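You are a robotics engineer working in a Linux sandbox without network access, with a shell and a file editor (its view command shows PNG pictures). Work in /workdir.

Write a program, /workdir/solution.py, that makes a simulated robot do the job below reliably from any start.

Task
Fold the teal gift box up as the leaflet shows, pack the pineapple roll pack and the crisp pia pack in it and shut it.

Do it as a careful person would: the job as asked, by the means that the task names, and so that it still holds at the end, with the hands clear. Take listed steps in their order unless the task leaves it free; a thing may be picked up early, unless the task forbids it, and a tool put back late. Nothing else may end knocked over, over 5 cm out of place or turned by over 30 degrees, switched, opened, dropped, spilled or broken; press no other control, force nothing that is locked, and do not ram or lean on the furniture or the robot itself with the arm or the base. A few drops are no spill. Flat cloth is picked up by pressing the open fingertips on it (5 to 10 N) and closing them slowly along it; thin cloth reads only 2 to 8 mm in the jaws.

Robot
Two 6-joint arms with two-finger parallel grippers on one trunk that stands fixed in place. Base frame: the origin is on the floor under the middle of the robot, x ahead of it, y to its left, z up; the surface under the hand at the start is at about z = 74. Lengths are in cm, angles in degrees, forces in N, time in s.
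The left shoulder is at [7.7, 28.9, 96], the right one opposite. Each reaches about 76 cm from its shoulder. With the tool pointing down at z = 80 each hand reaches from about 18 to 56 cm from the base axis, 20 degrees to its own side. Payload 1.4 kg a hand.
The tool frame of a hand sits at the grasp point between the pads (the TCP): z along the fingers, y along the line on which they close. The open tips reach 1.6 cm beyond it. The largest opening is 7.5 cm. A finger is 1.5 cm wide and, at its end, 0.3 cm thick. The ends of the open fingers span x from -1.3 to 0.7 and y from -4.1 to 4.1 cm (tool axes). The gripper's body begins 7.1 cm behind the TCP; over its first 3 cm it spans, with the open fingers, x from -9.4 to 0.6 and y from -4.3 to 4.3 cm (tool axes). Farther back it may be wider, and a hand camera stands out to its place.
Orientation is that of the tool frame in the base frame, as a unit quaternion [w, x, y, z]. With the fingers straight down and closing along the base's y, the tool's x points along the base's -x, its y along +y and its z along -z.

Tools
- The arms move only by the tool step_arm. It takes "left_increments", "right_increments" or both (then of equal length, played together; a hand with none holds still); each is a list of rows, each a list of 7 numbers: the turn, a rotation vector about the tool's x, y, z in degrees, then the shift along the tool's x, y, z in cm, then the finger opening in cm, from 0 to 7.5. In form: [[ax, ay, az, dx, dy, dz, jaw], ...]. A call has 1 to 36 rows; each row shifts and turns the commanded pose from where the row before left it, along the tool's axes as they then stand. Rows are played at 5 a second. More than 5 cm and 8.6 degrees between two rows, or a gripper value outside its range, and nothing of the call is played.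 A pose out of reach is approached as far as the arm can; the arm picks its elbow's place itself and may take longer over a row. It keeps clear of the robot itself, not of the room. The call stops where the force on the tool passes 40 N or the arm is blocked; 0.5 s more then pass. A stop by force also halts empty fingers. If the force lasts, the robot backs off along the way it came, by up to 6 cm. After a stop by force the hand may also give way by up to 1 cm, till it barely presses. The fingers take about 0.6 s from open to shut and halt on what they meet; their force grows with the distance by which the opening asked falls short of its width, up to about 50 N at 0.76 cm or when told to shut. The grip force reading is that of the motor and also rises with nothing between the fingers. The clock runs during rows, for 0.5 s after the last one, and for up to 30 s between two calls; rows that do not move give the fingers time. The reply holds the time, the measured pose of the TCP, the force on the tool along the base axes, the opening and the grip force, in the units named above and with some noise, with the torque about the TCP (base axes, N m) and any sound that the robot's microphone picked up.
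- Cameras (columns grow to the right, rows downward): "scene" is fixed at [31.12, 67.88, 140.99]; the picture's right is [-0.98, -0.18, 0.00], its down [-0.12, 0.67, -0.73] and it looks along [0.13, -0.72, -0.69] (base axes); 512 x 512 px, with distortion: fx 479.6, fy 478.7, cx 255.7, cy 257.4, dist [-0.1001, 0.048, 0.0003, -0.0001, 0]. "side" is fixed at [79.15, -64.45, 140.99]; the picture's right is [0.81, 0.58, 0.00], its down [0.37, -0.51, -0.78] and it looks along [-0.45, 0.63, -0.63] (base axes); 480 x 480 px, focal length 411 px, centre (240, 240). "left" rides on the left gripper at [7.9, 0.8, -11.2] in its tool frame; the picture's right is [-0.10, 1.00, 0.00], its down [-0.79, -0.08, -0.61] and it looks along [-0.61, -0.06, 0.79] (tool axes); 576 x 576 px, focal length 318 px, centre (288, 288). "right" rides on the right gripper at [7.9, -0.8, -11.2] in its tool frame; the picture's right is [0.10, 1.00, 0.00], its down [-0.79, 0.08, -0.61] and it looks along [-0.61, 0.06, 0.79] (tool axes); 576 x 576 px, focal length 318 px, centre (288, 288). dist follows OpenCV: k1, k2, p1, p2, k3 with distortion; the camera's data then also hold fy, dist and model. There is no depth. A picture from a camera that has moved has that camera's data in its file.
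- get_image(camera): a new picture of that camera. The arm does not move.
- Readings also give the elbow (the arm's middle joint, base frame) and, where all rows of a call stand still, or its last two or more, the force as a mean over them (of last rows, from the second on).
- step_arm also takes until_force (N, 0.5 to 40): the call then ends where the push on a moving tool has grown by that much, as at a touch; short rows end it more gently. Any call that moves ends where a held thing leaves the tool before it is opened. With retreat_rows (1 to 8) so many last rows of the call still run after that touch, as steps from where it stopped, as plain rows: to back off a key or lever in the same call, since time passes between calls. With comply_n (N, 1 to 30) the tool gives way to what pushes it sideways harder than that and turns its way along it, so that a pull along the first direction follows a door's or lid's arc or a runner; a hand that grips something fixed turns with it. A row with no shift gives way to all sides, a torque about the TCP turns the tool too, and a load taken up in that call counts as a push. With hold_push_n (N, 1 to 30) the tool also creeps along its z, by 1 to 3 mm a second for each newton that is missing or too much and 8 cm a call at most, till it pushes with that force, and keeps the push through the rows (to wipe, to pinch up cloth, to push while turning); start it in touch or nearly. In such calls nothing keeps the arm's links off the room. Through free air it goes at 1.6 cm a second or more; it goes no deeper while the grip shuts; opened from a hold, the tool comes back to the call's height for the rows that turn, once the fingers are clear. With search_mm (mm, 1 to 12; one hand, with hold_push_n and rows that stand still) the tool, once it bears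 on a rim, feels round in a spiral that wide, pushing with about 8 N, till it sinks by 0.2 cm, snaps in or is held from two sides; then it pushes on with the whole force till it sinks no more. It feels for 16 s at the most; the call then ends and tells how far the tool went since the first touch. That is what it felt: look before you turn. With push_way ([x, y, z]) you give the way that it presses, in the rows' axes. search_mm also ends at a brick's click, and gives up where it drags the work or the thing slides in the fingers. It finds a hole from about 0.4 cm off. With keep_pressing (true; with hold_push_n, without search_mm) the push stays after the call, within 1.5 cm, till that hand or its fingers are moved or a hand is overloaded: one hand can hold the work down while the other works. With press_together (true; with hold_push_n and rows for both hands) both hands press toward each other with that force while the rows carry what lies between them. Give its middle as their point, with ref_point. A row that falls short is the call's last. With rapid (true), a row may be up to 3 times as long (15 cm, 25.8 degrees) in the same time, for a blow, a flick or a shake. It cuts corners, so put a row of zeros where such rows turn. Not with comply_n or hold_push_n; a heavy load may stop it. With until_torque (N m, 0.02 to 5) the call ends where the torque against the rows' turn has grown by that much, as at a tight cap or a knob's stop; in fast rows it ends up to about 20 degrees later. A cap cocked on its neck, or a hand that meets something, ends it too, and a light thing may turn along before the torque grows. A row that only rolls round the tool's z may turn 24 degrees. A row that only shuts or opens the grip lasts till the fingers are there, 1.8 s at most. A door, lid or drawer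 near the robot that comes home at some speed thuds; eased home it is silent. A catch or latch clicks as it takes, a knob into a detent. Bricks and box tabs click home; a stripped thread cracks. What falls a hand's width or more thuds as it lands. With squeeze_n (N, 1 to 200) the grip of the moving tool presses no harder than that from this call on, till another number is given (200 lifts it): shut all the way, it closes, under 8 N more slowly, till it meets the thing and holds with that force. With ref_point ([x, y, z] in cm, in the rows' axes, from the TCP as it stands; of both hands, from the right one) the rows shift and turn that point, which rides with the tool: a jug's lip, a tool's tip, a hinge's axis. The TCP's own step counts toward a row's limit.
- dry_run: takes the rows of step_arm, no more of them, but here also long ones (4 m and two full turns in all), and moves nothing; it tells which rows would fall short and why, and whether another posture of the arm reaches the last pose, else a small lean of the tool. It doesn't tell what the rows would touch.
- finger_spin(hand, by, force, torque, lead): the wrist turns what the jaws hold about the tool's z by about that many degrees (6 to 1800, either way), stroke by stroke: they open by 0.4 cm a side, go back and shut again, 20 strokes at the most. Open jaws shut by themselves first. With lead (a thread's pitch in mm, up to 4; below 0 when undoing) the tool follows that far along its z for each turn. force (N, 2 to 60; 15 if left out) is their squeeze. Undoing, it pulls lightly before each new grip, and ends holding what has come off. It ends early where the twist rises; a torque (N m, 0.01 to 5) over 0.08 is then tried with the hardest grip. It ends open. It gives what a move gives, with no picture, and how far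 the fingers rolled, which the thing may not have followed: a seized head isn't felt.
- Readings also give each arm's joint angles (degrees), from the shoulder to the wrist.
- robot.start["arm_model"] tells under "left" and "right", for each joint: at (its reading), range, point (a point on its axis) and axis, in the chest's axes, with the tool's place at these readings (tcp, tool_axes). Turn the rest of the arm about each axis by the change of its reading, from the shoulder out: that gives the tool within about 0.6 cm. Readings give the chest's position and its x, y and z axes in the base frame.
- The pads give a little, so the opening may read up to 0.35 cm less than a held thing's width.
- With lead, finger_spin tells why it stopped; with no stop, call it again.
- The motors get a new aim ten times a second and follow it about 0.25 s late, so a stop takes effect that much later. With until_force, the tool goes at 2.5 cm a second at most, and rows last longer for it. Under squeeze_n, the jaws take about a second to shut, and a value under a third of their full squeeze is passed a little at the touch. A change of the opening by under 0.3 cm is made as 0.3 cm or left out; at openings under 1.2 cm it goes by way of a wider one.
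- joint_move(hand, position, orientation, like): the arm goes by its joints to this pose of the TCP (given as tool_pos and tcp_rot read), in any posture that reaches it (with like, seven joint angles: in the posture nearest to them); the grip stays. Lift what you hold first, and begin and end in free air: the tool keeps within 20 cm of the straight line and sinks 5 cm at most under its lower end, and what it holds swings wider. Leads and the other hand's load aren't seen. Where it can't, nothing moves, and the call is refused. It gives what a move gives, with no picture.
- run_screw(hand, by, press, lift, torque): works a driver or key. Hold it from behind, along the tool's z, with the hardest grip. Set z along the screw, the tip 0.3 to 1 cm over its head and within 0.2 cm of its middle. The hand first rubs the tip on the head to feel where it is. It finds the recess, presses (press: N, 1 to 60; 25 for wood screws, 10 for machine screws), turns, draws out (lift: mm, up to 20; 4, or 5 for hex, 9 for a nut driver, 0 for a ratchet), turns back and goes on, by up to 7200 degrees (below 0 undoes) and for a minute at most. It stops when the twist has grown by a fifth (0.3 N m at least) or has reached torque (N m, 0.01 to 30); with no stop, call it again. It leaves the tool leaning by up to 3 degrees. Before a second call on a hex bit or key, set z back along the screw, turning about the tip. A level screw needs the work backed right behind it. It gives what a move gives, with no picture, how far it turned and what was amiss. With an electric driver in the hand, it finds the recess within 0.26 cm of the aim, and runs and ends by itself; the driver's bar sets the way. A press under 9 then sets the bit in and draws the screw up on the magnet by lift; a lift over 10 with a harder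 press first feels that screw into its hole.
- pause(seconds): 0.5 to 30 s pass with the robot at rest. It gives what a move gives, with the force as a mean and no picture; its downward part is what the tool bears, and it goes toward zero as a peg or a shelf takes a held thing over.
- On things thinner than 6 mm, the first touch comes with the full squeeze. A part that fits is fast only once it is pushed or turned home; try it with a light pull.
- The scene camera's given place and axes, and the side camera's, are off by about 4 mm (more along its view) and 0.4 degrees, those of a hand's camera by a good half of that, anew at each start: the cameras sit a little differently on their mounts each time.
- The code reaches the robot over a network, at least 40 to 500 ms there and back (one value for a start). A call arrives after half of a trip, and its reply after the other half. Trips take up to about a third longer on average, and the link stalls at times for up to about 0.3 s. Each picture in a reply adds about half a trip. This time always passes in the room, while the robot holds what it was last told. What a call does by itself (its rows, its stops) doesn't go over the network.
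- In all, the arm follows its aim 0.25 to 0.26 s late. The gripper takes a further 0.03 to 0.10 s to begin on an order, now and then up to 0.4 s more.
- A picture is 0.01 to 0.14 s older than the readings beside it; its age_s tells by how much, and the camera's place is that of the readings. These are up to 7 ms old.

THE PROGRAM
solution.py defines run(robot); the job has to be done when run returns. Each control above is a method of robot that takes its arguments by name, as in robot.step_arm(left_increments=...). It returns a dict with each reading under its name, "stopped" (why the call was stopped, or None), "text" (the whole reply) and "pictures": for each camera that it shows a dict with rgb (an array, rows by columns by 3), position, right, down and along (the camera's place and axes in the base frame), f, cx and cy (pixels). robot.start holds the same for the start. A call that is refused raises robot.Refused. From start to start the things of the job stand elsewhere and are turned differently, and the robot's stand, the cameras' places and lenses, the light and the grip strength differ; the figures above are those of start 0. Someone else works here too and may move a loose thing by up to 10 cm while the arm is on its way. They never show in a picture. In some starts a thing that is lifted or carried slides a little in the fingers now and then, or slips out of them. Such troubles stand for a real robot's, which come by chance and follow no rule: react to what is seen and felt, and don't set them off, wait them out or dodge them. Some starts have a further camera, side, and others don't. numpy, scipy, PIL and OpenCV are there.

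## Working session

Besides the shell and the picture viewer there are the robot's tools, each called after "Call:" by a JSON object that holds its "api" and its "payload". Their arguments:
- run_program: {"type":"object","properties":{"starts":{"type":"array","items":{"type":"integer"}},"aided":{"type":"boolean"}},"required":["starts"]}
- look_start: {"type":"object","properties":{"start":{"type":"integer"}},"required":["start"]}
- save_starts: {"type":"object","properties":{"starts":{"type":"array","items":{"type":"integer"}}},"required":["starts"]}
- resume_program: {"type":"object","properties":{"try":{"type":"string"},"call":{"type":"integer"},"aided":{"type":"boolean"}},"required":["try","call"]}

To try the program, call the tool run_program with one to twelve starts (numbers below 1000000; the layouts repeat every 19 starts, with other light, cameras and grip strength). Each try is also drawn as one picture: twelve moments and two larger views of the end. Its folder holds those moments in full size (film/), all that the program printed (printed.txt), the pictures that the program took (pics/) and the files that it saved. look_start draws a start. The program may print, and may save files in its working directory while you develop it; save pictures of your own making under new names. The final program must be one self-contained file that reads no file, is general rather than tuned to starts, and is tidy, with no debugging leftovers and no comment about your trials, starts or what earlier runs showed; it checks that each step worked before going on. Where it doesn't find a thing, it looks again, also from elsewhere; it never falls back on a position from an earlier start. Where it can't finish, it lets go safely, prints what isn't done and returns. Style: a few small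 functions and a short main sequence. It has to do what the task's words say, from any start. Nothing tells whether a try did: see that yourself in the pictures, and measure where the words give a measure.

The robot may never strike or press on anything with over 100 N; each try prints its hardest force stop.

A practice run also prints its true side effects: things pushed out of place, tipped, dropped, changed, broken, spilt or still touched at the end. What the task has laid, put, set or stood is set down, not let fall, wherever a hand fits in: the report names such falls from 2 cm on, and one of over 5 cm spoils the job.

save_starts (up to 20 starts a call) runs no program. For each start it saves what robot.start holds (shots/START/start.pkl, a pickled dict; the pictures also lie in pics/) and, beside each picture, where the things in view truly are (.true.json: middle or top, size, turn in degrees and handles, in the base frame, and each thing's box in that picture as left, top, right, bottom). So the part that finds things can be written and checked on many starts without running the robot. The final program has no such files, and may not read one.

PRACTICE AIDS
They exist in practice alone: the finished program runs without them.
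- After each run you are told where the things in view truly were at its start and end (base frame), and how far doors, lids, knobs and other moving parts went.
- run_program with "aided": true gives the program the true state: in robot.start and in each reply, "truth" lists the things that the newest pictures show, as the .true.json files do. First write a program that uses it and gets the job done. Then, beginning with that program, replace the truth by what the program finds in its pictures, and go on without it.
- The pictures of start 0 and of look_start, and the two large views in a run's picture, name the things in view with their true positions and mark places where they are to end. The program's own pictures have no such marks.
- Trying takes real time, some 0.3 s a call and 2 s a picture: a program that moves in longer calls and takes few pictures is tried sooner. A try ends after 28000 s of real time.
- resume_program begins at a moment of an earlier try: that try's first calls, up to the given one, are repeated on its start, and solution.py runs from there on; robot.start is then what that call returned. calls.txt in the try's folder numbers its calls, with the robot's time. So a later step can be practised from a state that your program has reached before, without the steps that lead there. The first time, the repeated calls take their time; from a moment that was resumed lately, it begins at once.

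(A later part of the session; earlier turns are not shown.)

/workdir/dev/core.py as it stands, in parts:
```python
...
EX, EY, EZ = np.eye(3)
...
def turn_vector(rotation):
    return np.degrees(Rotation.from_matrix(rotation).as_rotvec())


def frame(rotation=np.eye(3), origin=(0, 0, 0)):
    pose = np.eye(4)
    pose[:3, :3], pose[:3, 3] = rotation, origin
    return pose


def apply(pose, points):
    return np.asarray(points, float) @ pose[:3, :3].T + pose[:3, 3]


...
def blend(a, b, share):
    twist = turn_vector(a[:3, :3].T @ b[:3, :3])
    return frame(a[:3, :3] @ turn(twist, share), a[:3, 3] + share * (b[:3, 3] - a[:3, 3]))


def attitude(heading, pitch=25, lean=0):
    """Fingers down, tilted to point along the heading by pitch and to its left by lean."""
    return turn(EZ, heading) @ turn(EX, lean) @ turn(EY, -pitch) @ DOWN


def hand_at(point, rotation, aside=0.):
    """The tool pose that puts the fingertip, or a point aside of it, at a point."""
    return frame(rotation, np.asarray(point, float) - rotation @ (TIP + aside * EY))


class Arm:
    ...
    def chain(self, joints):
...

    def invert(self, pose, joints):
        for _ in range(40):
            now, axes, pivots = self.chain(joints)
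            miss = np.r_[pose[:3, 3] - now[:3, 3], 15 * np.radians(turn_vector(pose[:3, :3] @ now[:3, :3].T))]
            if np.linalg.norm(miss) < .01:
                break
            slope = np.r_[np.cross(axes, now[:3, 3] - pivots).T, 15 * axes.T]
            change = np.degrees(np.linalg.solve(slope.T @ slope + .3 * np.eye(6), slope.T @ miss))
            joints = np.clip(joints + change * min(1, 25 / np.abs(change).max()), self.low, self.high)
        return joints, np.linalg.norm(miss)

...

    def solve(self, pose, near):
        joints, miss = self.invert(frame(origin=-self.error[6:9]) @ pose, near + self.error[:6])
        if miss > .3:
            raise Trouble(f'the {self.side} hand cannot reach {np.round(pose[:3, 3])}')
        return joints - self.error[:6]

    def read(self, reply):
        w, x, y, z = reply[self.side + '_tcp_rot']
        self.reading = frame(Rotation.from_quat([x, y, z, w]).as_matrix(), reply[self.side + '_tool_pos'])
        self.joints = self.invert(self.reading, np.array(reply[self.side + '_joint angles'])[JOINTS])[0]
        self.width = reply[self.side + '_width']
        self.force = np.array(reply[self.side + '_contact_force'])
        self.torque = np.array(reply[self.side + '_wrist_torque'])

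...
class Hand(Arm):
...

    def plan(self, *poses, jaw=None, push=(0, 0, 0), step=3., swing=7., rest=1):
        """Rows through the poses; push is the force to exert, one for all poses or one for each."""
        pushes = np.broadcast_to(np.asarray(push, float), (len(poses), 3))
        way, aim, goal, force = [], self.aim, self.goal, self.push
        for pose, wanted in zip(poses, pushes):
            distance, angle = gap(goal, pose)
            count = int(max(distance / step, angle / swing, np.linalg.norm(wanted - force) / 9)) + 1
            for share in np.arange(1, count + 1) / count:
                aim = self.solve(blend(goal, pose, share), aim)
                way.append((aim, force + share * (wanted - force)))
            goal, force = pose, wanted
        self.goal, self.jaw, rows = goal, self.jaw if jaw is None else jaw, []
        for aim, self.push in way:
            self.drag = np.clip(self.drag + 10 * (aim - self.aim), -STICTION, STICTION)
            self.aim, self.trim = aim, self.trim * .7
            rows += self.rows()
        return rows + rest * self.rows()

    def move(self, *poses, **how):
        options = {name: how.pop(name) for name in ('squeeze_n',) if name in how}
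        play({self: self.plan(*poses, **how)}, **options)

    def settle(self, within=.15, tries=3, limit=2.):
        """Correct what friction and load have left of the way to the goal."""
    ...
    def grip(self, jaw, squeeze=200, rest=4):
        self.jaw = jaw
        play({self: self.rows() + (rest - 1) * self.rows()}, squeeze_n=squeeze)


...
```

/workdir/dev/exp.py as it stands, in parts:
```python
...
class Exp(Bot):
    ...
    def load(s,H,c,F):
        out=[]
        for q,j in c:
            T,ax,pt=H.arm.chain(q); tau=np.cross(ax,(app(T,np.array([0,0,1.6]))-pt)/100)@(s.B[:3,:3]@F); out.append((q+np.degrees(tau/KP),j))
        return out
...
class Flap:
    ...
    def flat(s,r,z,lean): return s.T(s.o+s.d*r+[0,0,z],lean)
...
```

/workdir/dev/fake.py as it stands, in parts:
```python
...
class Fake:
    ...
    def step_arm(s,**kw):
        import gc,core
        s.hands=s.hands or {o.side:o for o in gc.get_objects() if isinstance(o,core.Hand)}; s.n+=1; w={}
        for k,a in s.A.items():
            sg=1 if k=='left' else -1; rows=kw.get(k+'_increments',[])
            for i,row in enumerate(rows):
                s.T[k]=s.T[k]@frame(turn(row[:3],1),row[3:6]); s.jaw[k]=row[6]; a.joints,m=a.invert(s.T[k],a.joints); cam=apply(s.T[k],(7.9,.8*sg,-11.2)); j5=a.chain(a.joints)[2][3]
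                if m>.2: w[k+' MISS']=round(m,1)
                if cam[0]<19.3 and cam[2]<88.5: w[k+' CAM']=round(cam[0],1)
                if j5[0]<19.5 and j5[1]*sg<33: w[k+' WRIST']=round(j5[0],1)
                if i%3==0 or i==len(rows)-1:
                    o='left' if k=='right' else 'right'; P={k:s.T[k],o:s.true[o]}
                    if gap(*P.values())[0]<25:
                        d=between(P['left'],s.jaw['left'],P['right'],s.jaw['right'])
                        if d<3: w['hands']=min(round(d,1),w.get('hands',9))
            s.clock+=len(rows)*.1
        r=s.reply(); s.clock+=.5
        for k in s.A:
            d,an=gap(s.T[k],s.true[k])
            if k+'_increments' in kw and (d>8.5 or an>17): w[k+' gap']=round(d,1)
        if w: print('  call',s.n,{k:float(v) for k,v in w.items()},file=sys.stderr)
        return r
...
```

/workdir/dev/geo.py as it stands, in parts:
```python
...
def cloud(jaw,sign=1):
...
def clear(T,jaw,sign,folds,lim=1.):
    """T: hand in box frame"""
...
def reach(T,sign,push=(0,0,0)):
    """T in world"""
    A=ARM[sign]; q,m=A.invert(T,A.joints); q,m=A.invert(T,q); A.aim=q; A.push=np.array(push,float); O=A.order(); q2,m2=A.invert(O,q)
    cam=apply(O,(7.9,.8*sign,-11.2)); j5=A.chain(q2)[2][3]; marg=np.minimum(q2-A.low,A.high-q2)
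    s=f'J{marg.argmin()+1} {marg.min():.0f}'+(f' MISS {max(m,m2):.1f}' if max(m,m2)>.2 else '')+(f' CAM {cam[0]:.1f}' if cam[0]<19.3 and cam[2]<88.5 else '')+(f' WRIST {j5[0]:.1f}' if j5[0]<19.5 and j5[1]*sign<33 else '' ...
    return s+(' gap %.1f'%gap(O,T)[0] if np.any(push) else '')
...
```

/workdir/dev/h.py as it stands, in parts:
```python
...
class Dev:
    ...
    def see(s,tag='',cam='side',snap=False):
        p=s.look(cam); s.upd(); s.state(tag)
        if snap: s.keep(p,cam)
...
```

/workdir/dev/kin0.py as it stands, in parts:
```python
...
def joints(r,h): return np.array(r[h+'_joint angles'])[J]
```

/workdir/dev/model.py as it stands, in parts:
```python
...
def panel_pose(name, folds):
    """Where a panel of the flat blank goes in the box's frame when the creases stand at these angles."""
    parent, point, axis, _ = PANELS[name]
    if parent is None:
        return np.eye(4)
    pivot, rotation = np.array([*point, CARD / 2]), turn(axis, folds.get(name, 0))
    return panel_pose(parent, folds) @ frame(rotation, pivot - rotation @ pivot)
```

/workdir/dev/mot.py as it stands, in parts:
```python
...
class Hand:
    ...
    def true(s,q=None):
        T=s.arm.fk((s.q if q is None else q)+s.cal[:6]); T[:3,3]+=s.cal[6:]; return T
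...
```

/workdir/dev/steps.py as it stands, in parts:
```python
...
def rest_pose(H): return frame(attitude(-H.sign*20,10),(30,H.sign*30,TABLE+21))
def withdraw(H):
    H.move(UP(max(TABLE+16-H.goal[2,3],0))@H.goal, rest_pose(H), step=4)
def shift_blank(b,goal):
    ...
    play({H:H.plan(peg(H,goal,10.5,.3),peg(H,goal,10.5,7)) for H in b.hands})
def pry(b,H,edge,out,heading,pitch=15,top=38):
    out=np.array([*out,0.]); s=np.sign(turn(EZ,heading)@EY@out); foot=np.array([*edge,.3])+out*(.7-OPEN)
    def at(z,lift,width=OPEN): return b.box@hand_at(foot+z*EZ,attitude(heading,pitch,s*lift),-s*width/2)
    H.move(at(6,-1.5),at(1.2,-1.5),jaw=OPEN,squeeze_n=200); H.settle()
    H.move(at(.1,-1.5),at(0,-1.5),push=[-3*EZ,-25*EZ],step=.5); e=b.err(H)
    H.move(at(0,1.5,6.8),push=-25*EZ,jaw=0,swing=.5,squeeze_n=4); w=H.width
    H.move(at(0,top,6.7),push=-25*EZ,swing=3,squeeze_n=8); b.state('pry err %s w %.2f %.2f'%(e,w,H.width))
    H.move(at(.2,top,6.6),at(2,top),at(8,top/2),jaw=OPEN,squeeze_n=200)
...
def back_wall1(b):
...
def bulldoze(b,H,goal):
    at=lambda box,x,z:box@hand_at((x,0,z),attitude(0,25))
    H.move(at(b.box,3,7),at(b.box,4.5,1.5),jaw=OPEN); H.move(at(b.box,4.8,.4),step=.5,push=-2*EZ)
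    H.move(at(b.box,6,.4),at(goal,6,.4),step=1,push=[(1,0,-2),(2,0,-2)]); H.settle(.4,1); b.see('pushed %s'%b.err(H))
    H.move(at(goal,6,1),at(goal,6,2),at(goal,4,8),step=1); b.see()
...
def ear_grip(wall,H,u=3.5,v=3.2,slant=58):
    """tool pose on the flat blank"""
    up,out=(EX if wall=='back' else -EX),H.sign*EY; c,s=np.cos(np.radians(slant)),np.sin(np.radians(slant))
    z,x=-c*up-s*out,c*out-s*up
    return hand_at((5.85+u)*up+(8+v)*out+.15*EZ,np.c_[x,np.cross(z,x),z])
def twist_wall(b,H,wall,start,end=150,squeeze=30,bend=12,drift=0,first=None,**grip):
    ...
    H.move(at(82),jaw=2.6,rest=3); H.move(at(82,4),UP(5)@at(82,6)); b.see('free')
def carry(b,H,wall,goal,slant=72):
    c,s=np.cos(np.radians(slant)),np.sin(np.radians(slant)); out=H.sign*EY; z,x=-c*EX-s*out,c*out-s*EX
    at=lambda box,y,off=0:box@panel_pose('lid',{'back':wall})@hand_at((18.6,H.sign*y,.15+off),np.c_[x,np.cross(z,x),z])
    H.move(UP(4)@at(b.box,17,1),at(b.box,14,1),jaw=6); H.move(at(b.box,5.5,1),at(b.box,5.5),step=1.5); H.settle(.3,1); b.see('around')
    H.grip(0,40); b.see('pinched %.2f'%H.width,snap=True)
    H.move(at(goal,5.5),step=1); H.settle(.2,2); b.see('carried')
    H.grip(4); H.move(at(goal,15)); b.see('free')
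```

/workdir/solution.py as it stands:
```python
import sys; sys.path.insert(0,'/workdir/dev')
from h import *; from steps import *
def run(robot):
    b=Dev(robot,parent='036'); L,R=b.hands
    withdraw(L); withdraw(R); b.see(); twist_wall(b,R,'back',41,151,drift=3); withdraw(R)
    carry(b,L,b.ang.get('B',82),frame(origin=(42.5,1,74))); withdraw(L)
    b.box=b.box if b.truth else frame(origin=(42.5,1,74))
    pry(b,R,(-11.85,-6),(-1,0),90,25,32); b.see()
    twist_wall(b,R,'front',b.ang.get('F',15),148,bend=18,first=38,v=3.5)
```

```bash
cd /workdir; cat > /tmp/g1.py <<'E'
from geo import *
from steps import *
class H: sign=-1
n='right front ear'
for g in ((3.5,3.5,58),(3.5,3.9,61),(3.8,3.7,63)):
  print(g,'cam90',apply(panel_pose(n,{'front':90})@ear_grip('front',H,*g),cloud(.3,-1)['cam'])[:,2].min().round(1))
  for w,e in((140,-8),(146,-8),(146,-14),(146,-20)):
    F={'back':84,'front':w,n:e}; T=panel_pose(n,F)@ear_grip('front',H,*g); print('  ',w,e,reach(frame(origin=(42.5,1,74))@T,-1),[c for c in clear(T,.3,-1,F,2).split(', ') if n not in c])
H.sign=1
for slant in (60,66,72):
  c,s=np.cos(np.radians(slant)),np.sin(np.radians(slant)); out=EY; z,x=-c*EX-s*out,c*out-s*EX
  T=panel_pose('lid',{'back':82})@hand_at((18.6,5.5,.15),np.c_[x,np.cross(z,x),z])
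  print(slant,[reach(frame(origin=(bx,1,74))@T,1) for bx in(35,42.5)],reach(frame(origin=(42.5,10.5,74))@T,1),[c for c in clear(T,.3,1,{'back':82},2).split(', ') if 'body' in c or 'cam' in c])
E
dev/py /tmp/g1.py
```

```text
(3.5, 3.5, 58) cam90 2.1
   140 -8 J4 21 ['finger/right wing 0.5', 'body/right wing 0.5', 'cam/table 1.8']
   146 -8 J4 10 ['finger/right back ear 1.5', 'finger/right wing 0.2', 'body/right wing 0.3', 'body/right inner 2.0', 'cam/table 1.7']
   146 -14 J4 23 ['finger/right back ear 1.9', 'finger/right wing 0.2', 'body/right wing 0.1']
   146 -20 J5 28 ['finger/right wing 0.3', 'body/right wing 0.0']
(3.5, 3.9, 61) cam90 1.3
   140 -8 J5 21 ['finger/right wing 1.3', 'body/right wing 1.6', 'cam/table 1.4']
   146 -8 J4 14 ['finger/right back ear 2.0', 'finger/right wing 1.1', 'body/right wing 1.4', 'body/right inner 1.9', 'cam/table 1.3']
   146 -14 J5 23 ['finger/right wing 0.9', 'body/right wing 1.2']
   146 -20 J5 27 ['finger/right wing 0.9', 'body/right wing 1.1']
(3.8, 3.7, 63) cam90 1.1
   140 -8 J5 19 ['finger/right wing 1.2', 'body/right wing 1.9', 'cam/table 1.2']
   146 -8 J4 17 ['finger/right wing 1.1', 'body/right wing 1.6', 'body/right inner 1.9', 'cam/table 1.1']
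   146 -14 J5 22 ['finger/right wing 0.9', 'body/right wing 1.4']
   146 -20 J5 26 ['finger/right wing 0.9', 'body/right wing 1.3']
60 ['J5 26', 'J5 26'] J4 16 []
66 ['J5 21', 'J5 20'] J4 15 ['body/left wing 1.5']
72 ['J5 15', 'J5 14'] J4 12 ['body/left wing 1.1']
```

```bash
cd /workdir; sed -i 's/def carry(b,H,wall,goal,slant=72)/def carry(b,H,wall,goal,slant=61)/; s/H.move(at(goal,15)); b.see/H.move(at(goal,13.5),UP(4)@at(goal,15)); b.see/; s/def pry(b,H,edge,out,heading,pitch=15,top=38):/def pry(b,H,edge,out,heading,pitch=15,top=38,F=22):/; s/-25\*EZ/-F*EZ/g' dev/steps.py
sed -i "s/pry(b,R,(-11.85,-6),(-1,0),90,25,32)/pry(b,R,(-11.85,-6),(-1,0),90,20,31)/; s/148,bend=18,first=38,v=3.5/147,bend=18,first=40,u=3.6,v=3.8,slant=61/" solution.py; dev/py dev/fake.py 036 35
```

```text
ok 86  call 63 {'left MISS': 2.5}
  call 65 {'left MISS': 2.5}
  call 67 {'right gap': 9.5}
```

```bash
cd /workdir; python3 - <<'E'
s=open('dev/core.py').read()
s=s.replace("def invert(self, pose, joints):","def invert(self, pose, joints, offset=0):").replace("self.low, self.high)\n        return joints","self.low + offset, self.high + offset)\n        return joints").replace("near + self.error[:6])\n","near + self.error[:6], self.error[:6])\n")
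open('dev/core.py','w').write(s)
s=open('dev/fake.py').read(); s=s.replace("w[k+' MISS']=round(m,1)","w[k+' MISS '+str(a.joints.round())[:0]]=round(m,1); print(a.joints,file=sys.stderr) if i==len(rows)-1 else 0"); open('dev/fake.py','w').write(s)
E
dev/py dev/fake.py 036 35 2>&1 | tail -5
```

```text
  File "/workdir/dev/core.py", line 156, in plan
    aim = self.solve(blend(goal, pose, share), aim)
  File "/workdir/dev/core.py", line 104, in solve
    raise Trouble(f'the {self.side} hand cannot reach {np.round(pose[:3, 3])}')
core.Trouble: the left hand cannot reach [50. 17. 92.]
```

```bash
cd /workdir; sed -i 's/goal,slant=61)/goal,slant=53)/; s/hand_at((18.6,H.sign\*y/hand_at((17.2,H.sign*y/; s/H.move(at(goal,13.5),UP(4)@at(goal,15))/H.move(UP(3)@at(goal,13.5))/' dev/steps.py; dev/py dev/fake.py 036 35 2>&1 | tail -5
```

```text
  call 67 {'right gap': 9.5}
ok 86
```

Call:
{"api": "resume_program", "payload": {"try": "036_start0", "call": 35, "aided": true}}

```text
start 0: the program crashed; ended at 97 s after 21 calls; force stops 0; side effects: none; picture: runs/053_start0/film.png
truly, at the start (base frame, cm): teal gift box middle [40.6, -2.6, 74.1], turned -77.0 degrees; pineapple roll pack middle [43.1, 26.3, 74.9], turned -55.0 degrees; teal gift box inside top [41.0, -2.5, 74.3], turned -77.0 degrees; crisp pia pack middle [38.5, -33.0, 74.9], turned 35.0 degrees; teal gift box right front ear middle [34.4, -14.9, 74.1], turned to -0.0 degrees (shut 90.0, open 0.0); teal gift box left front ear middle [29.7, 5.8, 74.1], turned to -0.0 degrees (shut 90.0, open 0.0); teal gift box left wall top middle [37.3, 11.8, 74.1], turned to 0.0 degrees (shut 90.0, open 0.0); teal gift box right outer wall middle [43.1, -13.7, 74.1], turned to -0.0 degrees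 (shut 90.0, open 0.0); teal gift box left outer wall middle [38.1, 8.5, 74.1], turned to -0.0 degrees (shut 90.0, open 0.0); teal gift box left inner wall middle [36.6, 15.0, 74.1], turned to 0.0 degrees (shut 90.0, open 0.0); teal gift box right wall top middle [43.9, -17.0, 74.1], turned to 0.0 degrees (shut 90.0, open 0.0); teal gift box right inner wall middle [44.6, -20.3, 74.1], turned to 0.0 degrees (shut 90.0, open 0.0); teal gift box front wall middle [31.9, -4.6, 74.1], turned to 0.0 degrees (shut 90.0, open 0.0); teal gift box right back ear middle [51.6, -11.0, 74.1], turned to 0.0 degrees (shut 90.0, open 0.0); teal gift box left back ear middle [46.9, 9.7, 74.1], turned to 0.0 degrees (shut 90.0, open 0.0); teal gift box back wall middle [49.4, -0.6, 74.1], turned to -0.0 degrees (shut 90.0, open 0.0)
truly, at the end (base frame, cm): teal gift box middle [36.1, 0.8, 74.1], turned -95.0 degrees; pineapple roll pack middle [43.1, 26.3, 74.9], turned -55.0 degrees; teal gift box inside top [36.5, 0.7, 74.3], turned -95.0 degrees; crisp pia pack middle [38.5, -33.0, 74.9], turned 35.0 degrees; teal gift box right inner wall middle [34.7, -17.3, 74.3], turned to 0.0 degrees (shut 90.0, open 0.0); teal gift box left inner wall middle [37.5, 18.8, 74.2], turned to -0.0 degrees (shut 90.0, open 0.0); teal gift box right lid wing middle [44.3, -9.4, 85.7], turned to 0.3 degrees (shut 90.0, open 0.0); teal gift box right wall top middle [34.9, -14.0, 74.2], turned to 0.0 degrees (shut 90.0, open 0.0); teal gift box left wall top middle [37.3, 15.5, 74.2], turned to -0.0 degrees (shut 90.0, open 0.0); teal gift box left lid wing middle [44.9, 9.4, 85.9], turned to 25.1 degrees (shut 90.0, open 0.0); teal gift box left front ear middle [28.2, 12.1, 74.2], turned to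 0.2 degrees (shut 90.0, open 0.0); teal gift box left outer wall middle [37.0, 12.1, 74.2], turned to 0.1 degrees (shut 90.0, open 0.0); teal gift box right outer wall middle [35.2, -10.6, 74.2], turned to 0.6 degrees (shut 90.0, open 0.0); teal gift box right back ear middle [42.0, -10.3, 76.9], turned to -2.6 degrees (shut 90.0, open 0.0); teal gift box right front ear middle [26.5, -9.1, 74.2], turned to 1.0 degrees (shut 90.0, open 0.0); teal gift box left back ear middle [43.7, 10.8, 76.9], turned to -4.0 degrees (shut 90.0, open 0.0)
truly, parts that move: teal gift box right front ear turns from 90 (shut) to 0 (open) degrees: -0 at the start, -0 to 1 on the way, 1 at the end; teal gift box left front ear turns from 90 (shut) to 0 (open) degrees: -0 at the start, -0 to 0.2 on the way, 0.2 at the end; teal gift box left wall top turns from 90 (shut) to 0 (open) degrees: 0 at the start, 0 to 0 on the way, -0 at the end; teal gift box right outer wall turns from 90 (shut) to 0 (open) degrees: -0 at the start, -0 to 0.9 on the way, 0.6 at the end; teal gift box left outer wall turns from 90 (shut) to 0 (open) degrees: -0 at the start, -0 to 0.1 on the way, 0.1 at the end; teal gift box left inner wall turns from 90 (shut) to 0 (open) degrees: 0 at the start, 0 to 0 on the way, -0 at the end; teal gift box right wall top turns from 90 (shut) to 0 (open) degrees: 0 at the start, 0 to 0 on the way, 0 at the end; teal gift box right inner wall turns from 90 (shut) to 0 (open) degrees: 0 at the start, 0 to 0 on the way, 0 at the end
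resume 62.6 62.6
#38  ([32.0, 0.3, 74.1], -1.0, 0) LW=25
#42 around [ 0.07 -0.1   0.05] ([32.0, 0.3, 74.1], -1.0, 0) B=41 LW=25
#44 pinched 0.24 ([32.3, 0.4, 74.2], -1.0, 0) B=39 RBe=12 lid=2 LW=25 RW=6
#46 90 [-0.7   0.04  0.3 ] [0.7 2.7] ([31.3, 0.3, 74.2], -1.0, 0) B=86 LW=25
#48 151 [-1.89  1.24  0.36] [2.1 6.1] ([32.2, 1.3, 74.1], 6.0, 0) B=142 LBe=-11 RBe=-13 LW=25
#50 settled [0.38 0.33 0.42] [0.6 0.9] ([35.5, 0.9, 74.2], 0.0, 0) B=144 LBe=-16 RBe=-18 LW=25 RW=-3
#52 back ([36.3, 0.8, 74.2], -4.0, 1) B=83 LBe=-4 RBe=-2 LW=25
#55 free ([36.1, 0.8, 74.1], -5.0, 0) B=75 RBe=-3
Traceback (most recent call last):
  File "solution.py", line 6, in run
    carry(b,L,b.ang.get('B',82),frame(origin=(42.5,1,74))); withdraw(L)
    ~~~~~^^^^^^^^^^^^^^^^^^^^^^^^^^^^^^^^^^^^^^^^^^^^^^^^^
  File "/workdir/dev/steps.py", line 107, in carry
    H.move(UP(4)@at(b.box,17,1),at(b.box,14,1),jaw=6); H.move(at(b.box,5.5,1),at(b.box,5.5),step=1.5); H.settle(.3,1); b.see('around')
    ~~~~~~^^^^^^^^^^^^^^^^^^^^^^^^^^^^^^^^^^^^^^^^^^^
  File "/workdir/dev/core.py", line 168, in move
    play({self: self.plan(*poses, **how)}, **options)
                ~~~~~~~~~^^^^^^^^^^^^^^^
  File "/workdir/dev/core.py", line 156, in plan
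    aim = self.solve(blend(goal, pose, share), aim)
  File "/workdir/dev/core.py", line 104, in solve
    raise Trouble(f'the {self.side} hand cannot reach {np.round(pose[:3, 3])}')
core.Trouble: the left hand cannot reach [44. 19. 91.]
```

```bash
cd /workdir; python3 - <<'E'
s=open('dev/core.py').read()
s=s.replace("def solve(self, pose, near):","def solve(self, pose, near, slack=.3):").replace("if miss > .3:","if miss > slack:")
s=s.replace("step=3., swing=7., rest=1):","step=3., swing=7., rest=1, slack=.3):").replace("aim = self.solve(blend(goal, pose, share), aim)","aim = self.solve(blend(goal, pose, share), aim, slack)")
open('dev/core.py','w').write(s)
s=open('dev/steps.py').read()
s=s.replace("rest_pose(H), step=4)","rest_pose(H), step=4, slack=6)")
s=s[:s.index('def carry')]+'''def carry(b,H,wall,goal,slant=53):
    c,s=np.cos(np.radians(slant)),np.sin(np.radians(slant)); out=H.sign*EY; z,x=-c*EX-s*out,c*out-s*EX
    at=lambda box,y,off=0,w=wall:box@panel_pose('lid',{'back':w})@hand_at((17.2,H.sign*y,.15+off),np.c_[x,np.cross(z,x),z])
    H.move(at(b.box,14,1),jaw=6,slack=3); H.move(at(b.box,5.5,1),at(b.box,5.5),step=1.5,slack=3); H.settle(.3,1); b.see('around')
    H.grip(0,40); b.see('pinched %.2f'%H.width,snap=True)
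    H.move(at(goal,5.5,0,88),step=1); H.settle(.2,2); b.see('carried')
    H.grip(5); H.move(at(goal,14,0,85),slack=3); b.see('free')
'''
open('dev/steps.py','w').write(s)
E
sed -i "s/twist_wall(b,R,'back',41,151,drift=3)/twist_wall(b,R,'back',41,157,drift=3.5)/; s/b.ang.get('B',82)/b.ang.get('B',75)/; s/147,bend=18/152,bend=18/" solution.py; dev/py dev/fake.py 036 35 2>&1 | tail -5
```

```text
  call 67 {'right gap': 9.5}
ok 86
```

Call:
{"api": "resume_program", "payload": {"try": "036_start0", "call": 35, "aided": true}}

```text
start 0: the program crashed; ended at 138 s after 46 calls; force stops 1, the hardest at 40 N; side effects: none; picture: runs/054_start0/film.png
truly, at the start (base frame, cm): teal gift box middle [40.6, -2.6, 74.1], turned -77.0 degrees; pineapple roll pack middle [43.1, 26.3, 74.9], turned -55.0 degrees; teal gift box inside top [41.0, -2.5, 74.3], turned -77.0 degrees; crisp pia pack middle [38.5, -33.0, 74.9], turned 35.0 degrees; teal gift box right front ear middle [34.4, -14.9, 74.1], turned to -0.0 degrees (shut 90.0, open 0.0); teal gift box left front ear middle [29.7, 5.8, 74.1], turned to -0.0 degrees (shut 90.0, open 0.0); teal gift box left wall top middle [37.3, 11.8, 74.1], turned to 0.0 degrees (shut 90.0, open 0.0); teal gift box right outer wall middle [43.1, -13.7, 74.1], turned to -0.0 degrees (shut 90.0, open 0.0); teal gift box left outer wall middle [38.1, 8.5, 74.1], turned to -0.0 degrees (shut 90.0, open 0.0); teal gift box left inner wall middle [36.6, 15.0, 74.1], turned to 0.0 degrees (shut 90.0, open 0.0); teal gift box right wall top middle [43.9, -17.0, 74.1], turned to 0.0 degrees (shut 90.0, open 0.0); teal gift box right inner wall middle [44.6, -20.3, 74.1], turned to 0.0 degrees (shut 90.0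, open 0.0); teal gift box front wall middle [31.9, -4.6, 74.1], turned to 0.0 degrees (shut 90.0, open 0.0); teal gift box right back ear middle [51.6, -11.0, 74.1], turned to 0.0 degrees (shut 90.0, open 0.0); teal gift box left back ear middle [46.9, 9.7, 74.1], turned to 0.0 degrees (shut 90.0, open 0.0); teal gift box back wall middle [49.4, -0.6, 74.1], turned to -0.0 degrees (shut 90.0, open 0.0)
truly, at the end (base frame, cm): teal gift box middle [42.9, 0.8, 74.1], turned -90.0 degrees; pineapple roll pack middle [44.6, 27.1, 74.9], turned -36.0 degrees; teal gift box inside top [43.3, 0.8, 74.3], turned -90.0 degrees; crisp pia pack middle [38.5, -33.0, 74.9], turned 35.0 degrees; teal gift box right front ear middle [34.1, -9.7, 74.8], turned to 1.0 degrees (shut 90.0, open 0.0); teal gift box right wall top middle [42.9, -13.9, 74.2], turned to 1.0 degrees (shut 90.0, open 0.0); teal gift box right inner wall middle [42.8, -17.3, 74.3], turned to 0.1 degrees (shut 90.0, open 0.0); teal gift box right outer wall middle [42.9, -10.6, 74.2], turned to 0.2 degrees (shut 90.0, open 0.0); teal gift box front wall middle [34.1, 0.9, 74.8], turned to 11.8 degrees (shut 90.0, open 0.0); teal gift box right back ear middle [49.8, -9.8, 76.9], turned to -3.9 degrees (shut 90.0, open 0.0); teal gift box right lid wing middle [52.3, -8.6, 85.6], turned to 0.7 degrees (shut 90.0, open 0.0); teal gift box back wall middle [49.8, 0.8, 77.1], turned to 72.4 degrees (shut 90.0, open 0.0); teal gift box left front ear middle [34.2, 11.5, 74.7], turned to 0.0 degrees (shut 90.0, open 0.0); teal gift box lid middle [52.3, 0.8, 85.5], turned to 0.9 degrees (shut 90.0, open 0.0); teal gift box left inner wall middle [43.0, 19.0, 74.2], turned to -0.1 degrees (shut 90.0, open 0.0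); teal gift box left outer wall middle [43.0, 12.2, 74.2], turned to 0.1 degrees (shut 90.0, open 0.0)
truly, parts that move: teal gift box right front ear turns from 90 (shut) to 0 (open) degrees: -0 at the start, -0 to 3.4 on the way, 1 at the end; teal gift box left front ear turns from 90 (shut) to 0 (open) degrees: -0 at the start, -0 to -0 on the way, 0 at the end; teal gift box left wall top turns from 90 (shut) to 0 (open) degrees: 0 at the start, -0.2 to 0 on the way, -0.1 at the end; teal gift box right outer wall turns from 90 (shut) to 0 (open) degrees: -0 at the start, -0 to 3.6 on the way, 0.2 at the end; teal gift box left outer wall turns from 90 (shut) to 0 (open) degrees: -0 at the start, -0 to 0.3 on the way, 0.1 at the end; teal gift box left inner wall turns from 90 (shut) to 0 (open) degrees: 0 at the start, -0.2 to 0 on the way, -0.1 at the end; teal gift box right wall top turns from 90 (shut) to 0 (open) degrees: 0 at the start, 0 to 1.5 on the way, 1 at the end; teal gift box right inner wall turns from 90 (shut) to 0 (open) degrees: 0 at the start, 0 to 0.1 on the way, 0.1 at the end
resume 62.6 62.6
#38  ([32.0, 0.3, 74.1], -1.0, 0) LW=25
#42 around [ 0.01 -0.14 -0.13] ([32.0, 0.3, 74.1], -1.0, 0) B=41 LW=25
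#44 pinched 0.24 ([32.2, 0.5, 74.2], -1.0, 0) B=40 RBe=12 LW=25 RW=6
#46 90 [-0.63  0.01  0.07] [0.6 2.3] ([31.3, 0.2, 74.1], 0.0, 0) B=87 LW=25
#48 157 [-1.81  1.3   0.5 ] [2.2 6.2] ([32.0, 1.1, 74.2], 8.0, 0) B=144 LBe=-14 RBe=-14 lid=4 LW=25
#50 settled [0.13 0.61 0.56] [0.8 2.2] ([34.7, 1.2, 74.7], 3.0, 4) B=146 RFe=3 LBe=-21 RBe=-21 RO=4 lid=5 LW=25 RW=-3
#52 back ([36.1, 0.4, 74.9], 0.0, 4) B=83 RFe=2 LBe=-7 RBe=2 RO=2 LW=25
#55 free ([36.2, 0.3, 74.1], -1.0, 0) B=78 RBe=-4 LW=25
#59 around ([36.2, 0.3, 74.1], -1.0, 0) B=78 LBe=-7 RBe=-4 LW=25
#61 pinched 0.22 ([35.7, 0.4, 74.2], -2.0, 0) B=75 LBe=-7 RBe=-4 lid=3 LW=5
#65 carried ([42.8, 0.8, 74.2], -1.0, 0) B=85 LBe=-7 RBe=-4 lid=4 LW=5
#68 free ([42.8, 0.8, 74.1], 0.0, 0) B=78 LBe=-7 LW=14
#76 pry err [-0.86 -0.89 -0.53] w 6.45 5.99 ([42.8, 0.8, 74.1], 0.0, 0) F=35 B=72 LBe=-7 RBe=-4
#78  ([42.9, 0.8, 74.1], 0.0, 0) F=12 B=72 RBe=-4
Traceback (most recent call last):
  File "solution.py", line 9, in run
    twist_wall(b,R,'front',b.ang.get('F',15),152,bend=18,first=40,u=3.6,v=3.8,slant=61)
    ~~~~~~~~~~^^^^^^^^^^^^^^^^^^^^^^^^^^^^^^^^^^^^^^^^^^^^^^^^^^^^^^^^^^^^^^^^^^^^^^^^^
  File "/workdir/dev/steps.py", line 96, in twist_wall
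    H.move(UP(4)@at(75,6),near(3.5),jaw=2.6); H.settle(.3,1); H.move(near(0),step=1); H.settle(.3,1); b.see('around %s'%b.err(H),snap=True)
                                                              ~~~~~~^^^^^^^^^^^^^^^^
  File "/workdir/dev/core.py", line 168, in move
    play({self: self.plan(*poses, **how)}, **options)
    ~~~~^^^^^^^^^^^^^^^^^^^^^^^^^^^^^^^^^^^^^^^^^^^^^
  File "/workdir/dev/core.py", line 202, in play
    raise Trouble(reply['stopped'] or next(line for line in reply['text'].split('\n') if 'short' in line))
core.Trouble: stopped in row 5 (right hand): the force on the tool passed its limit at 40 N (the readings are from after the stop); the commanded pose is now the measured one
```

```bash
cd /workdir
cat > solution.py <<'E'
import sys; sys.path.insert(0,'/workdir/dev')
from h import *; from steps import *
def run(robot):
    b=Dev(robot,parent='029'); L,R=b.hands
    withdraw(L); withdraw(R); b.see()
    pry(b,R,(-11.85,-3.5),(-1,0),90,15,46); pry(b,R,(2.5,-20.9),(0,-1),0,10,42); withdraw(R)
    pry(b,L,(2.5,20.9),(0,1),0,10,42); withdraw(L); b.see()
    back_wall1(b); withdraw(L); withdraw(R); b.see()
    twist_wall(b,R,'back',b.ang.get('B',41),151,drift=3); withdraw(R)
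    carry(b,L,b.ang.get('B',75),frame(origin=(42.5,1,74))); withdraw(L)
    b.box=b.box if b.truth else frame(origin=(42.5,1,74))
    twist_wall(b,R,'front',b.ang.get('F',25),151,bend=15,first=42,u=3.6,v=3.8,slant=61); withdraw(R); b.see(snap=True)
E
dev/py dev/fake.py 029 18 2>&1 | tail -8; grep -n "#1[6-9]" runs/029*/printed.txt
```

```text
ok 98
3:#17 pry err [-1.4   0.65 -1.  ] w 6.40 5.83 ([31.8, 0.4, 74.2], 0.0, 0) LW=37
```

Call:
{"api": "resume_program", "payload": {"try": "029_start0", "call": 18, "aided": true}}

```text
start 0: the program crashed; ended at 42 s after 4 calls; force stops 0; side effects: none; picture: runs/055_start0/film.png
truly, at the start (base frame, cm): teal gift box middle [40.6, -2.6, 74.1], turned -77.0 degrees; pineapple roll pack middle [43.1, 26.3, 74.9], turned -55.0 degrees; teal gift box inside top [41.0, -2.5, 74.3], turned -77.0 degrees; crisp pia pack middle [38.5, -33.0, 74.9], turned 35.0 degrees; teal gift box right front ear middle [34.4, -14.9, 74.1], turned to -0.0 degrees (shut 90.0, open 0.0); teal gift box left front ear middle [29.7, 5.8, 74.1], turned to -0.0 degrees (shut 90.0, open 0.0); teal gift box left wall top middle [37.3, 11.8, 74.1], turned to 0.0 degrees (shut 90.0, open 0.0); teal gift box right outer wall middle [43.1, -13.7, 74.1], turned to -0.0 degrees (shut 90.0, open 0.0); teal gift box left outer wall middle [38.1, 8.5, 74.1], turned to -0.0 degrees (shut 90.0, open 0.0); teal gift box left inner wall middle [36.6, 15.0, 74.1], turned to 0.0 degrees (shut 90.0, open 0.0); teal gift box right wall top middle [43.9, -17.0, 74.1], turned to 0.0 degrees (shut 90.0, open 0.0); teal gift box right inner wall middle [44.6, -20.3, 74.1], turned to 0.0 degrees (shut 90.0, open 0.0); teal gift box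 front wall middle [31.9, -4.6, 74.1], turned to 0.0 degrees (shut 90.0, open 0.0); teal gift box right back ear middle [51.6, -11.0, 74.1], turned to 0.0 degrees (shut 90.0, open 0.0); teal gift box left back ear middle [46.9, 9.7, 74.1], turned to 0.0 degrees (shut 90.0, open 0.0); teal gift box back wall middle [49.4, -0.6, 74.1], turned to -0.0 degrees (shut 90.0, open 0.0)
truly, at the end (base frame, cm): teal gift box middle [31.8, 0.4, 74.2], turned -90.0 degrees; pineapple roll pack middle [43.1, 26.3, 74.9], turned -55.0 degrees; teal gift box inside top [32.2, 0.4, 74.3], turned -90.0 degrees; crisp pia pack middle [38.5, -33.0, 74.9], turned 35.0 degrees; teal gift box front wall middle [22.9, 0.4, 74.1], turned to -0.0 degrees (shut 90.0, open 0.0); teal gift box right front ear middle [23.0, -10.2, 74.2], turned to 0.0 degrees (shut 90.0, open 0.0); teal gift box right outer wall middle [31.8, -11.0, 74.2], turned to -0.0 degrees (shut 90.0, open 0.0); teal gift box right wall top middle [31.9, -14.4, 74.2], turned to 0.0 degrees (shut 90.0, open 0.0); teal gift box right inner wall middle [31.9, -17.7, 74.2], turned to 0.0 degrees (shut 90.0, open 0.0); teal gift box left front ear middle [23.0, 11.0, 74.2], turned to 0.0 degrees (shut 90.0, open 0.0); teal gift box right back ear middle [40.7, -10.2, 74.2], turned to 0.0 degrees (shut 90.0, open 0.0); teal gift box back wall middle [40.8, 0.4, 74.2], turned to -0.0 degrees (shut 90.0, open 0.0); teal gift box left outer wall middle [31.8, 11.8, 74.2], turned to 0.0 degrees (shut 90.0, open 0.0); teal gift box left wall top middle [31.8, 15.2, 74.2], turned to 0.0 degrees (shut 90.0, open 0.0); teal gift box left inner wall middle [31.8, 18.5, 74.2], turned to 0.0 degrees (shut 90.0, open 0.0); teal gift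 box left back ear middle [40.6, 11.0, 74.2], turned to 0.1 degrees (shut 90.0, open 0.0)
truly, parts that move: teal gift box right front ear turns from 90 (shut) to 0 (open) degrees: -0 at the start, -0 to -0 on the way, 0 at the end; teal gift box left front ear turns from 90 (shut) to 0 (open) degrees: -0 at the start, -0 to -0 on the way, 0 at the end; teal gift box left wall top turns from 90 (shut) to 0 (open) degrees: 0 at the start, 0 to 0 on the way, 0 at the end; teal gift box right outer wall turns from 90 (shut) to 0 (open) degrees: -0 at the start, -0 to -0 on the way, -0 at the end; teal gift box left outer wall turns from 90 (shut) to 0 (open) degrees: -0 at the start, -0 to -0 on the way, 0 at the end; teal gift box left inner wall turns from 90 (shut) to 0 (open) degrees: 0 at the start, 0 to 0 on the way, 0 at the end; teal gift box right wall top turns from 90 (shut) to 0 (open) degrees: 0 at the start, 0 to 0 on the way, 0 at the end; teal gift box right inner wall turns from 90 (shut) to 0 (open) degrees: 0 at the start, 0 to 0 on the way, 0 at the end
resume 34.7 34.7
#21  ([31.8, 0.4, 74.2], 0.0, 0) LW=13
Traceback (most recent call last):
  File "solution.py", line 6, in run
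    pry(b,R,(-11.85,-3.5),(-1,0),90,15,46); pry(b,R,(2.5,-20.9),(0,-1),0,10,42); withdraw(R)
    ~~~^^^^^^^^^^^^^^^^^^^^^^^^^^^^^^^^^^^
  File "/workdir/dev/steps.py", line 20, in pry
    H.move(at(6,-1.5),at(1.2,-1.5),jaw=OPEN,squeeze_n=200); H.settle()
    ~~~~~~^^^^^^^^^^^^^^^^^^^^^^^^^^^^^^^^^^^^^^^^^^^^^^^^
  File "/workdir/dev/core.py", line 168, in move
    play({self: self.plan(*poses, **how)}, **options)
    ~~~~^^^^^^^^^^^^^^^^^^^^^^^^^^^^^^^^^^^^^^^^^^^^^
  File "/workdir/dev/core.py", line 202, in play
    raise Trouble(reply['stopped'] or next(line for line in reply['text'].split('\n') if 'short' in line))
core.Trouble: stopped in row 13 (right hand): the arm was blocked (arm near the robot's body); the commanded pose is now the measured one
```

```bash
cd /workdir; tail -1 runs/055*/log.txt | cut -c1-200; cat > solution.py <<'E'
import sys,re; sys.path.insert(0,'/workdir/dev')
from h import *; from steps import *
def run(robot):
    b=Dev(robot,parent='029'); L,R=b.hands
    withdraw(L); R.move(frame(attitude(60,15),(34,-12,86)),step=4)
    def test(T):
        S=R.sent; row=[*turn_vector(S[:3,:3].T@T[:3,:3]),*((T[:3,3]-S[:3,3])@S[:3,:3]),7.5]
        return robot.dry_run(right_increments=[[float(x) for x in row]])['text']
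    for y,hd,p,z in ((-3.5,90,15,.3),(-3.5,90,15,6),(-7,90,15,.3),(-12,90,15,.3),(-18,90,15,.3),(-3.5,90,30,.3),(-3.5,105,20,.3),(-3.5,70,5,.3),(-10,45,5,.3)):
        for x in np.arange(28,15,-.5):
            T=hand_at((x,y,74+z),attitude(hd,p)); t=test(T)
            if 'short' in t or 'near' in t: break
        print(y,hd,p,z,'fails at',x,'wrist',R.chain(R.invert(T,R.aim)[0])[2][3],t[:0])
    print(t[:300])
E
python3 - <<'E'
import json,glob
for s in range(19):
    T={}
    for f in glob.glob(f'/workdir/shots/{s}/pics/*.true.json'):
        j=json.load(open(f)); j=j if isinstance(j,list) else j.get('things',j)
        for t in j: T[t['name']]=t
    g=lambda n:([round(v) for v in T[n]['centre'][:2]],round(T[n]['yaw'])+(90 if 'box' in n else 0)) if n in T else None
    print(s,g('teal gift box'),g('pineapple roll pack'),g('crisp pia pack'),[k for k in T if 'teal' not in k and 'pack' not in k])
E
```

```text
22 41.9 [([-0.2, -0.7, 0.6], 7.51, [-2.1, 29.7, 19.9], [0.7, 1.1]), ([2.4, 1.7, 1.2], 7.51, [-8.1, -5.5, 7.3], [7.0, 7.4])] ['r']
0 ([41, -3], 13) ([43, 26], -55) ([38, -33], 35) []
1 ([39, 0], -28) ([50, 37], -175) ([30, -31], 137) []
2 ([34, 10], -10) ([54, 34], 66) ([30, -18], -28) []
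3 ([38, -15], 12) ([49, 27], -61) ([60, -35], -114) []
4 ([29, -4], -36) ([31, 30], -60) ([28, -35], -145) []
5 ([31, 11], 18) ([37, 38], 74) ([31, -28], -92) []
6 ([42, -8], 7) ([48, 19], 153) ([57, -32], -55) []
7 ([48, 6], -68) ([42, 35], -12) ([41, -30], 67) []
8 ([28, -7], 22) ([30, 28], -104) ([50, -31], -146) []
9 ([33, 14], -15) ([39, 43], -148) ([38, -31], 93) []
10 ([33, 8], -6) ([24, 42], 67) ([40, -23], -176) []
11 ([33, 9], 6) ([30, 43], 21) ([34, -29], -17) []
12 ([33, -1], -54) ([53, 29], -47) ([30, -31], -66) []
13 ([39, 6], 6) ([51, 39], 54) ([46, -29], -45) []
14 ([44, 6], -18) ([62, 30], -22) ([43, -23], 22) []
15 ([30, -1], -32) ([26, 34], 0) ([37, -30], -163) []
16 ([29, 5], -9) ([50, 23], 147) ([43, -23], 15) []
17 ([28, 9], -21) ([36, 41], -96) ([52, -18], -82) []
18 ([28, 9], 22) ([31, 32], 137) ([21, -31], 106) []
```

Call:
{"api": "resume_program", "payload": {"try": "029_start0", "call": 18}}

```text
start 0: the program ran to its end; ended at 47 s after 151 calls; force stops 0; side effects: none; picture: runs/056_start0/film.png
truly, at the start (base frame, cm): teal gift box middle [40.6, -2.6, 74.1], turned -77.0 degrees; pineapple roll pack middle [43.1, 26.3, 74.9], turned -55.0 degrees; teal gift box inside top [41.0, -2.5, 74.3], turned -77.0 degrees; crisp pia pack middle [38.5, -33.0, 74.9], turned 35.0 degrees; teal gift box right front ear middle [34.4, -14.9, 74.1], turned to -0.0 degrees (shut 90.0, open 0.0); teal gift box left front ear middle [29.7, 5.8, 74.1], turned to -0.0 degrees (shut 90.0, open 0.0); teal gift box left wall top middle [37.3, 11.8, 74.1], turned to 0.0 degrees (shut 90.0, open 0.0); teal gift box right outer wall middle [43.1, -13.7, 74.1], turned to -0.0 degrees (shut 90.0, open 0.0); teal gift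 box left outer wall middle [38.1, 8.5, 74.1], turned to -0.0 degrees (shut 90.0, open 0.0); teal gift box left inner wall middle [36.6, 15.0, 74.1], turned to 0.0 degrees (shut 90.0, open 0.0); teal gift box right wall top middle [43.9, -17.0, 74.1], turned to 0.0 degrees (shut 90.0, open 0.0); teal gift box right inner wall middle [44.6, -20.3, 74.1], turned to 0.0 degrees (shut 90.0, open 0.0); teal gift box front wall middle [31.9, -4.6, 74.1], turned to 0.0 degrees (shut 90.0, open 0.0); teal gift box right back ear middle [51.6, -11.0, 74.1], turned to 0.0 degrees (shut 90.0, open 0.0); teal gift box left back ear middle [46.9, 9.7, 74.1], turned to 0.0 degrees (shut 90.0, open 0.0); teal gift box back wall middle [49.4, -0.6, 74.1], turned to -0.0 degrees (shut 90.0, open 0.0)
truly, at the end (base frame, cm): teal gift box middle [31.8, 0.4, 74.2], turned -90.0 degrees; pineapple roll pack middle [43.1, 26.3, 74.9], turned -55.0 degrees; teal gift box inside top [32.2, 0.4, 74.3], turned -90.0 degrees; crisp pia pack middle [38.5, -33.0, 74.9], turned 35.0 degrees; teal gift box right outer wall middle [31.8, -11.0, 74.2], turned to -0.0 degrees (shut 90.0, open 0.0); teal gift box right wall top middle [31.9, -14.4, 74.2], turned to 0.0 degrees (shut 90.0, open 0.0); teal gift box right inner wall middle [31.9, -17.7, 74.2], turned to 0.0 degrees (shut 90.0, open 0.0); teal gift box right back ear middle [40.7, -10.2, 74.2], turned to 0.0 degrees (shut 90.0, open 0.0); teal gift box right front ear middle [23.0, -10.2, 74.2], turned to 0.0 degrees (shut 90.0, open 0.0); teal gift box back wall middle [40.8, 0.4, 74.2], turned to -0.0 degrees (shut 90.0, open 0.0); teal gift box right lid wing middle [49.7, -9.0, 74.2], turned to 0.0 degrees (shut 90.0, open 0.0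); teal gift box front wall middle [22.9, 0.4, 74.1], turned to -0.0 degrees (shut 90.0, open 0.0); teal gift box lid middle [49.6, 0.5, 74.1], turned to 0.0 degrees (shut 90.0, open 0.0); teal gift box left inner wall middle [31.8, 18.5, 74.2], turned to 0.0 degrees (shut 90.0, open 0.0); teal gift box left wall top middle [31.8, 15.2, 74.2], turned to 0.0 degrees (shut 90.0, open 0.0); teal gift box left outer wall middle [31.8, 11.8, 74.2], turned to 0.0 degrees (shut 90.0, open 0.0)
truly, parts that move: teal gift box right front ear turns from 90 (shut) to 0 (open) degrees: -0 at the start, -0 to -0 on the way, 0 at the end; teal gift box left front ear turns from 90 (shut) to 0 (open) degrees: -0 at the start, -0 to -0 on the way, 0 at the end; teal gift box left wall top turns from 90 (shut) to 0 (open) degrees: 0 at the start, 0 to 0 on the way, 0 at the end; teal gift box right outer wall turns from 90 (shut) to 0 (open) degrees: -0 at the start, -0 to -0 on the way, -0 at the end; teal gift box left outer wall turns from 90 (shut) to 0 (open) degrees: -0 at the start, -0 to -0 on the way, 0 at the end; teal gift box left inner wall turns from 90 (shut) to 0 (open) degrees: 0 at the start, 0 to 0 on the way, 0 at the end; teal gift box right wall top turns from 90 (shut) to 0 (open) degrees: 0 at the start, 0 to 0 on the way, 0 at the end; teal gift box right inner wall turns from 90 (shut) to 0 (open) degrees: 0 at the start, 0 to 0 on the way, 0 at the end
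resume 34.7 34.7
-3.5 90 15 0.3 fails at 20.0 wrist [ 19.21  -4.82 100.11] 
-3.5 90 15 6 fails at 18.0 wrist [ 17.28  -4.91 105.8 ] 
-7 90 15 0.3 fails at 20.0 wrist [ 19.15  -8.23 100.12] 
-12 90 15 0.3 fails at 20.0 wrist [ 19.07 -13.02 100.15] 
-18 90 15 0.3 fails at 20.5 wrist [ 19.54 -18.62 100.21] 
-3.5 90 30 0.3 fails at 20.0 wrist [ 18.26 -10.86  98.98] 
-3.5 105 20 0.3 fails at 21.5 wrist [ 20.93  -6.38 100.04] 
-3.5 70 5 0.3 fails at 19.5 wrist [20.39 -0.86 99.97] 
-10 45 5 0.3 fails at 22.5 wrist [24.5  -8.07 99.97] 
right hand would fall short: row 1 (row 1: the arm would meet the robot's body; short by 0.8 cm and 1.0 degrees; no clear posture reaches the last pose from here; it does with the tool turned by [-15.0, 0.0, -1.0] degrees about the base axes)
```

```bash
cd /workdir
cat > solution.py <<'E'
import sys; sys.path.insert(0,'/workdir/dev')
from h import *; from steps import *
def run(robot):
    b=Dev(robot,parent='036'); L,R=b.hands
    withdraw(L); b.see(); bulldoze(b,R,frame(origin=(35,1,74)))
    b.box=b.box if b.truth else frame(origin=(35.5,1,74))
    pry(b,R,(-11.85,-3.5),(-1,0),90,15,46); pry(b,R,(0,-20.9),(0,-1),0,15,42); withdraw(R)
    pry(b,L,(0,20.9),(0,1),0,15,42); withdraw(L); b.see()
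    twist_wall(b,R,'back',b.ang.get('B',39),151,bend=18); withdraw(R)
    carry(b,L,b.ang.get('B',75),frame(origin=(42.5,1,74))); withdraw(L)
    b.box=b.box if b.truth else frame(origin=(42.5,1,74))
    twist_wall(b,R,'front',b.ang.get('F',25),151,bend=15,first=42,u=3.6,v=3.8,slant=61); withdraw(R); b.see(snap=True)
E
dev/py dev/fake.py 036 35 2>&1 | tail -8
```

```text
  call 47 {'right gap': 8.6}
ok 105
```

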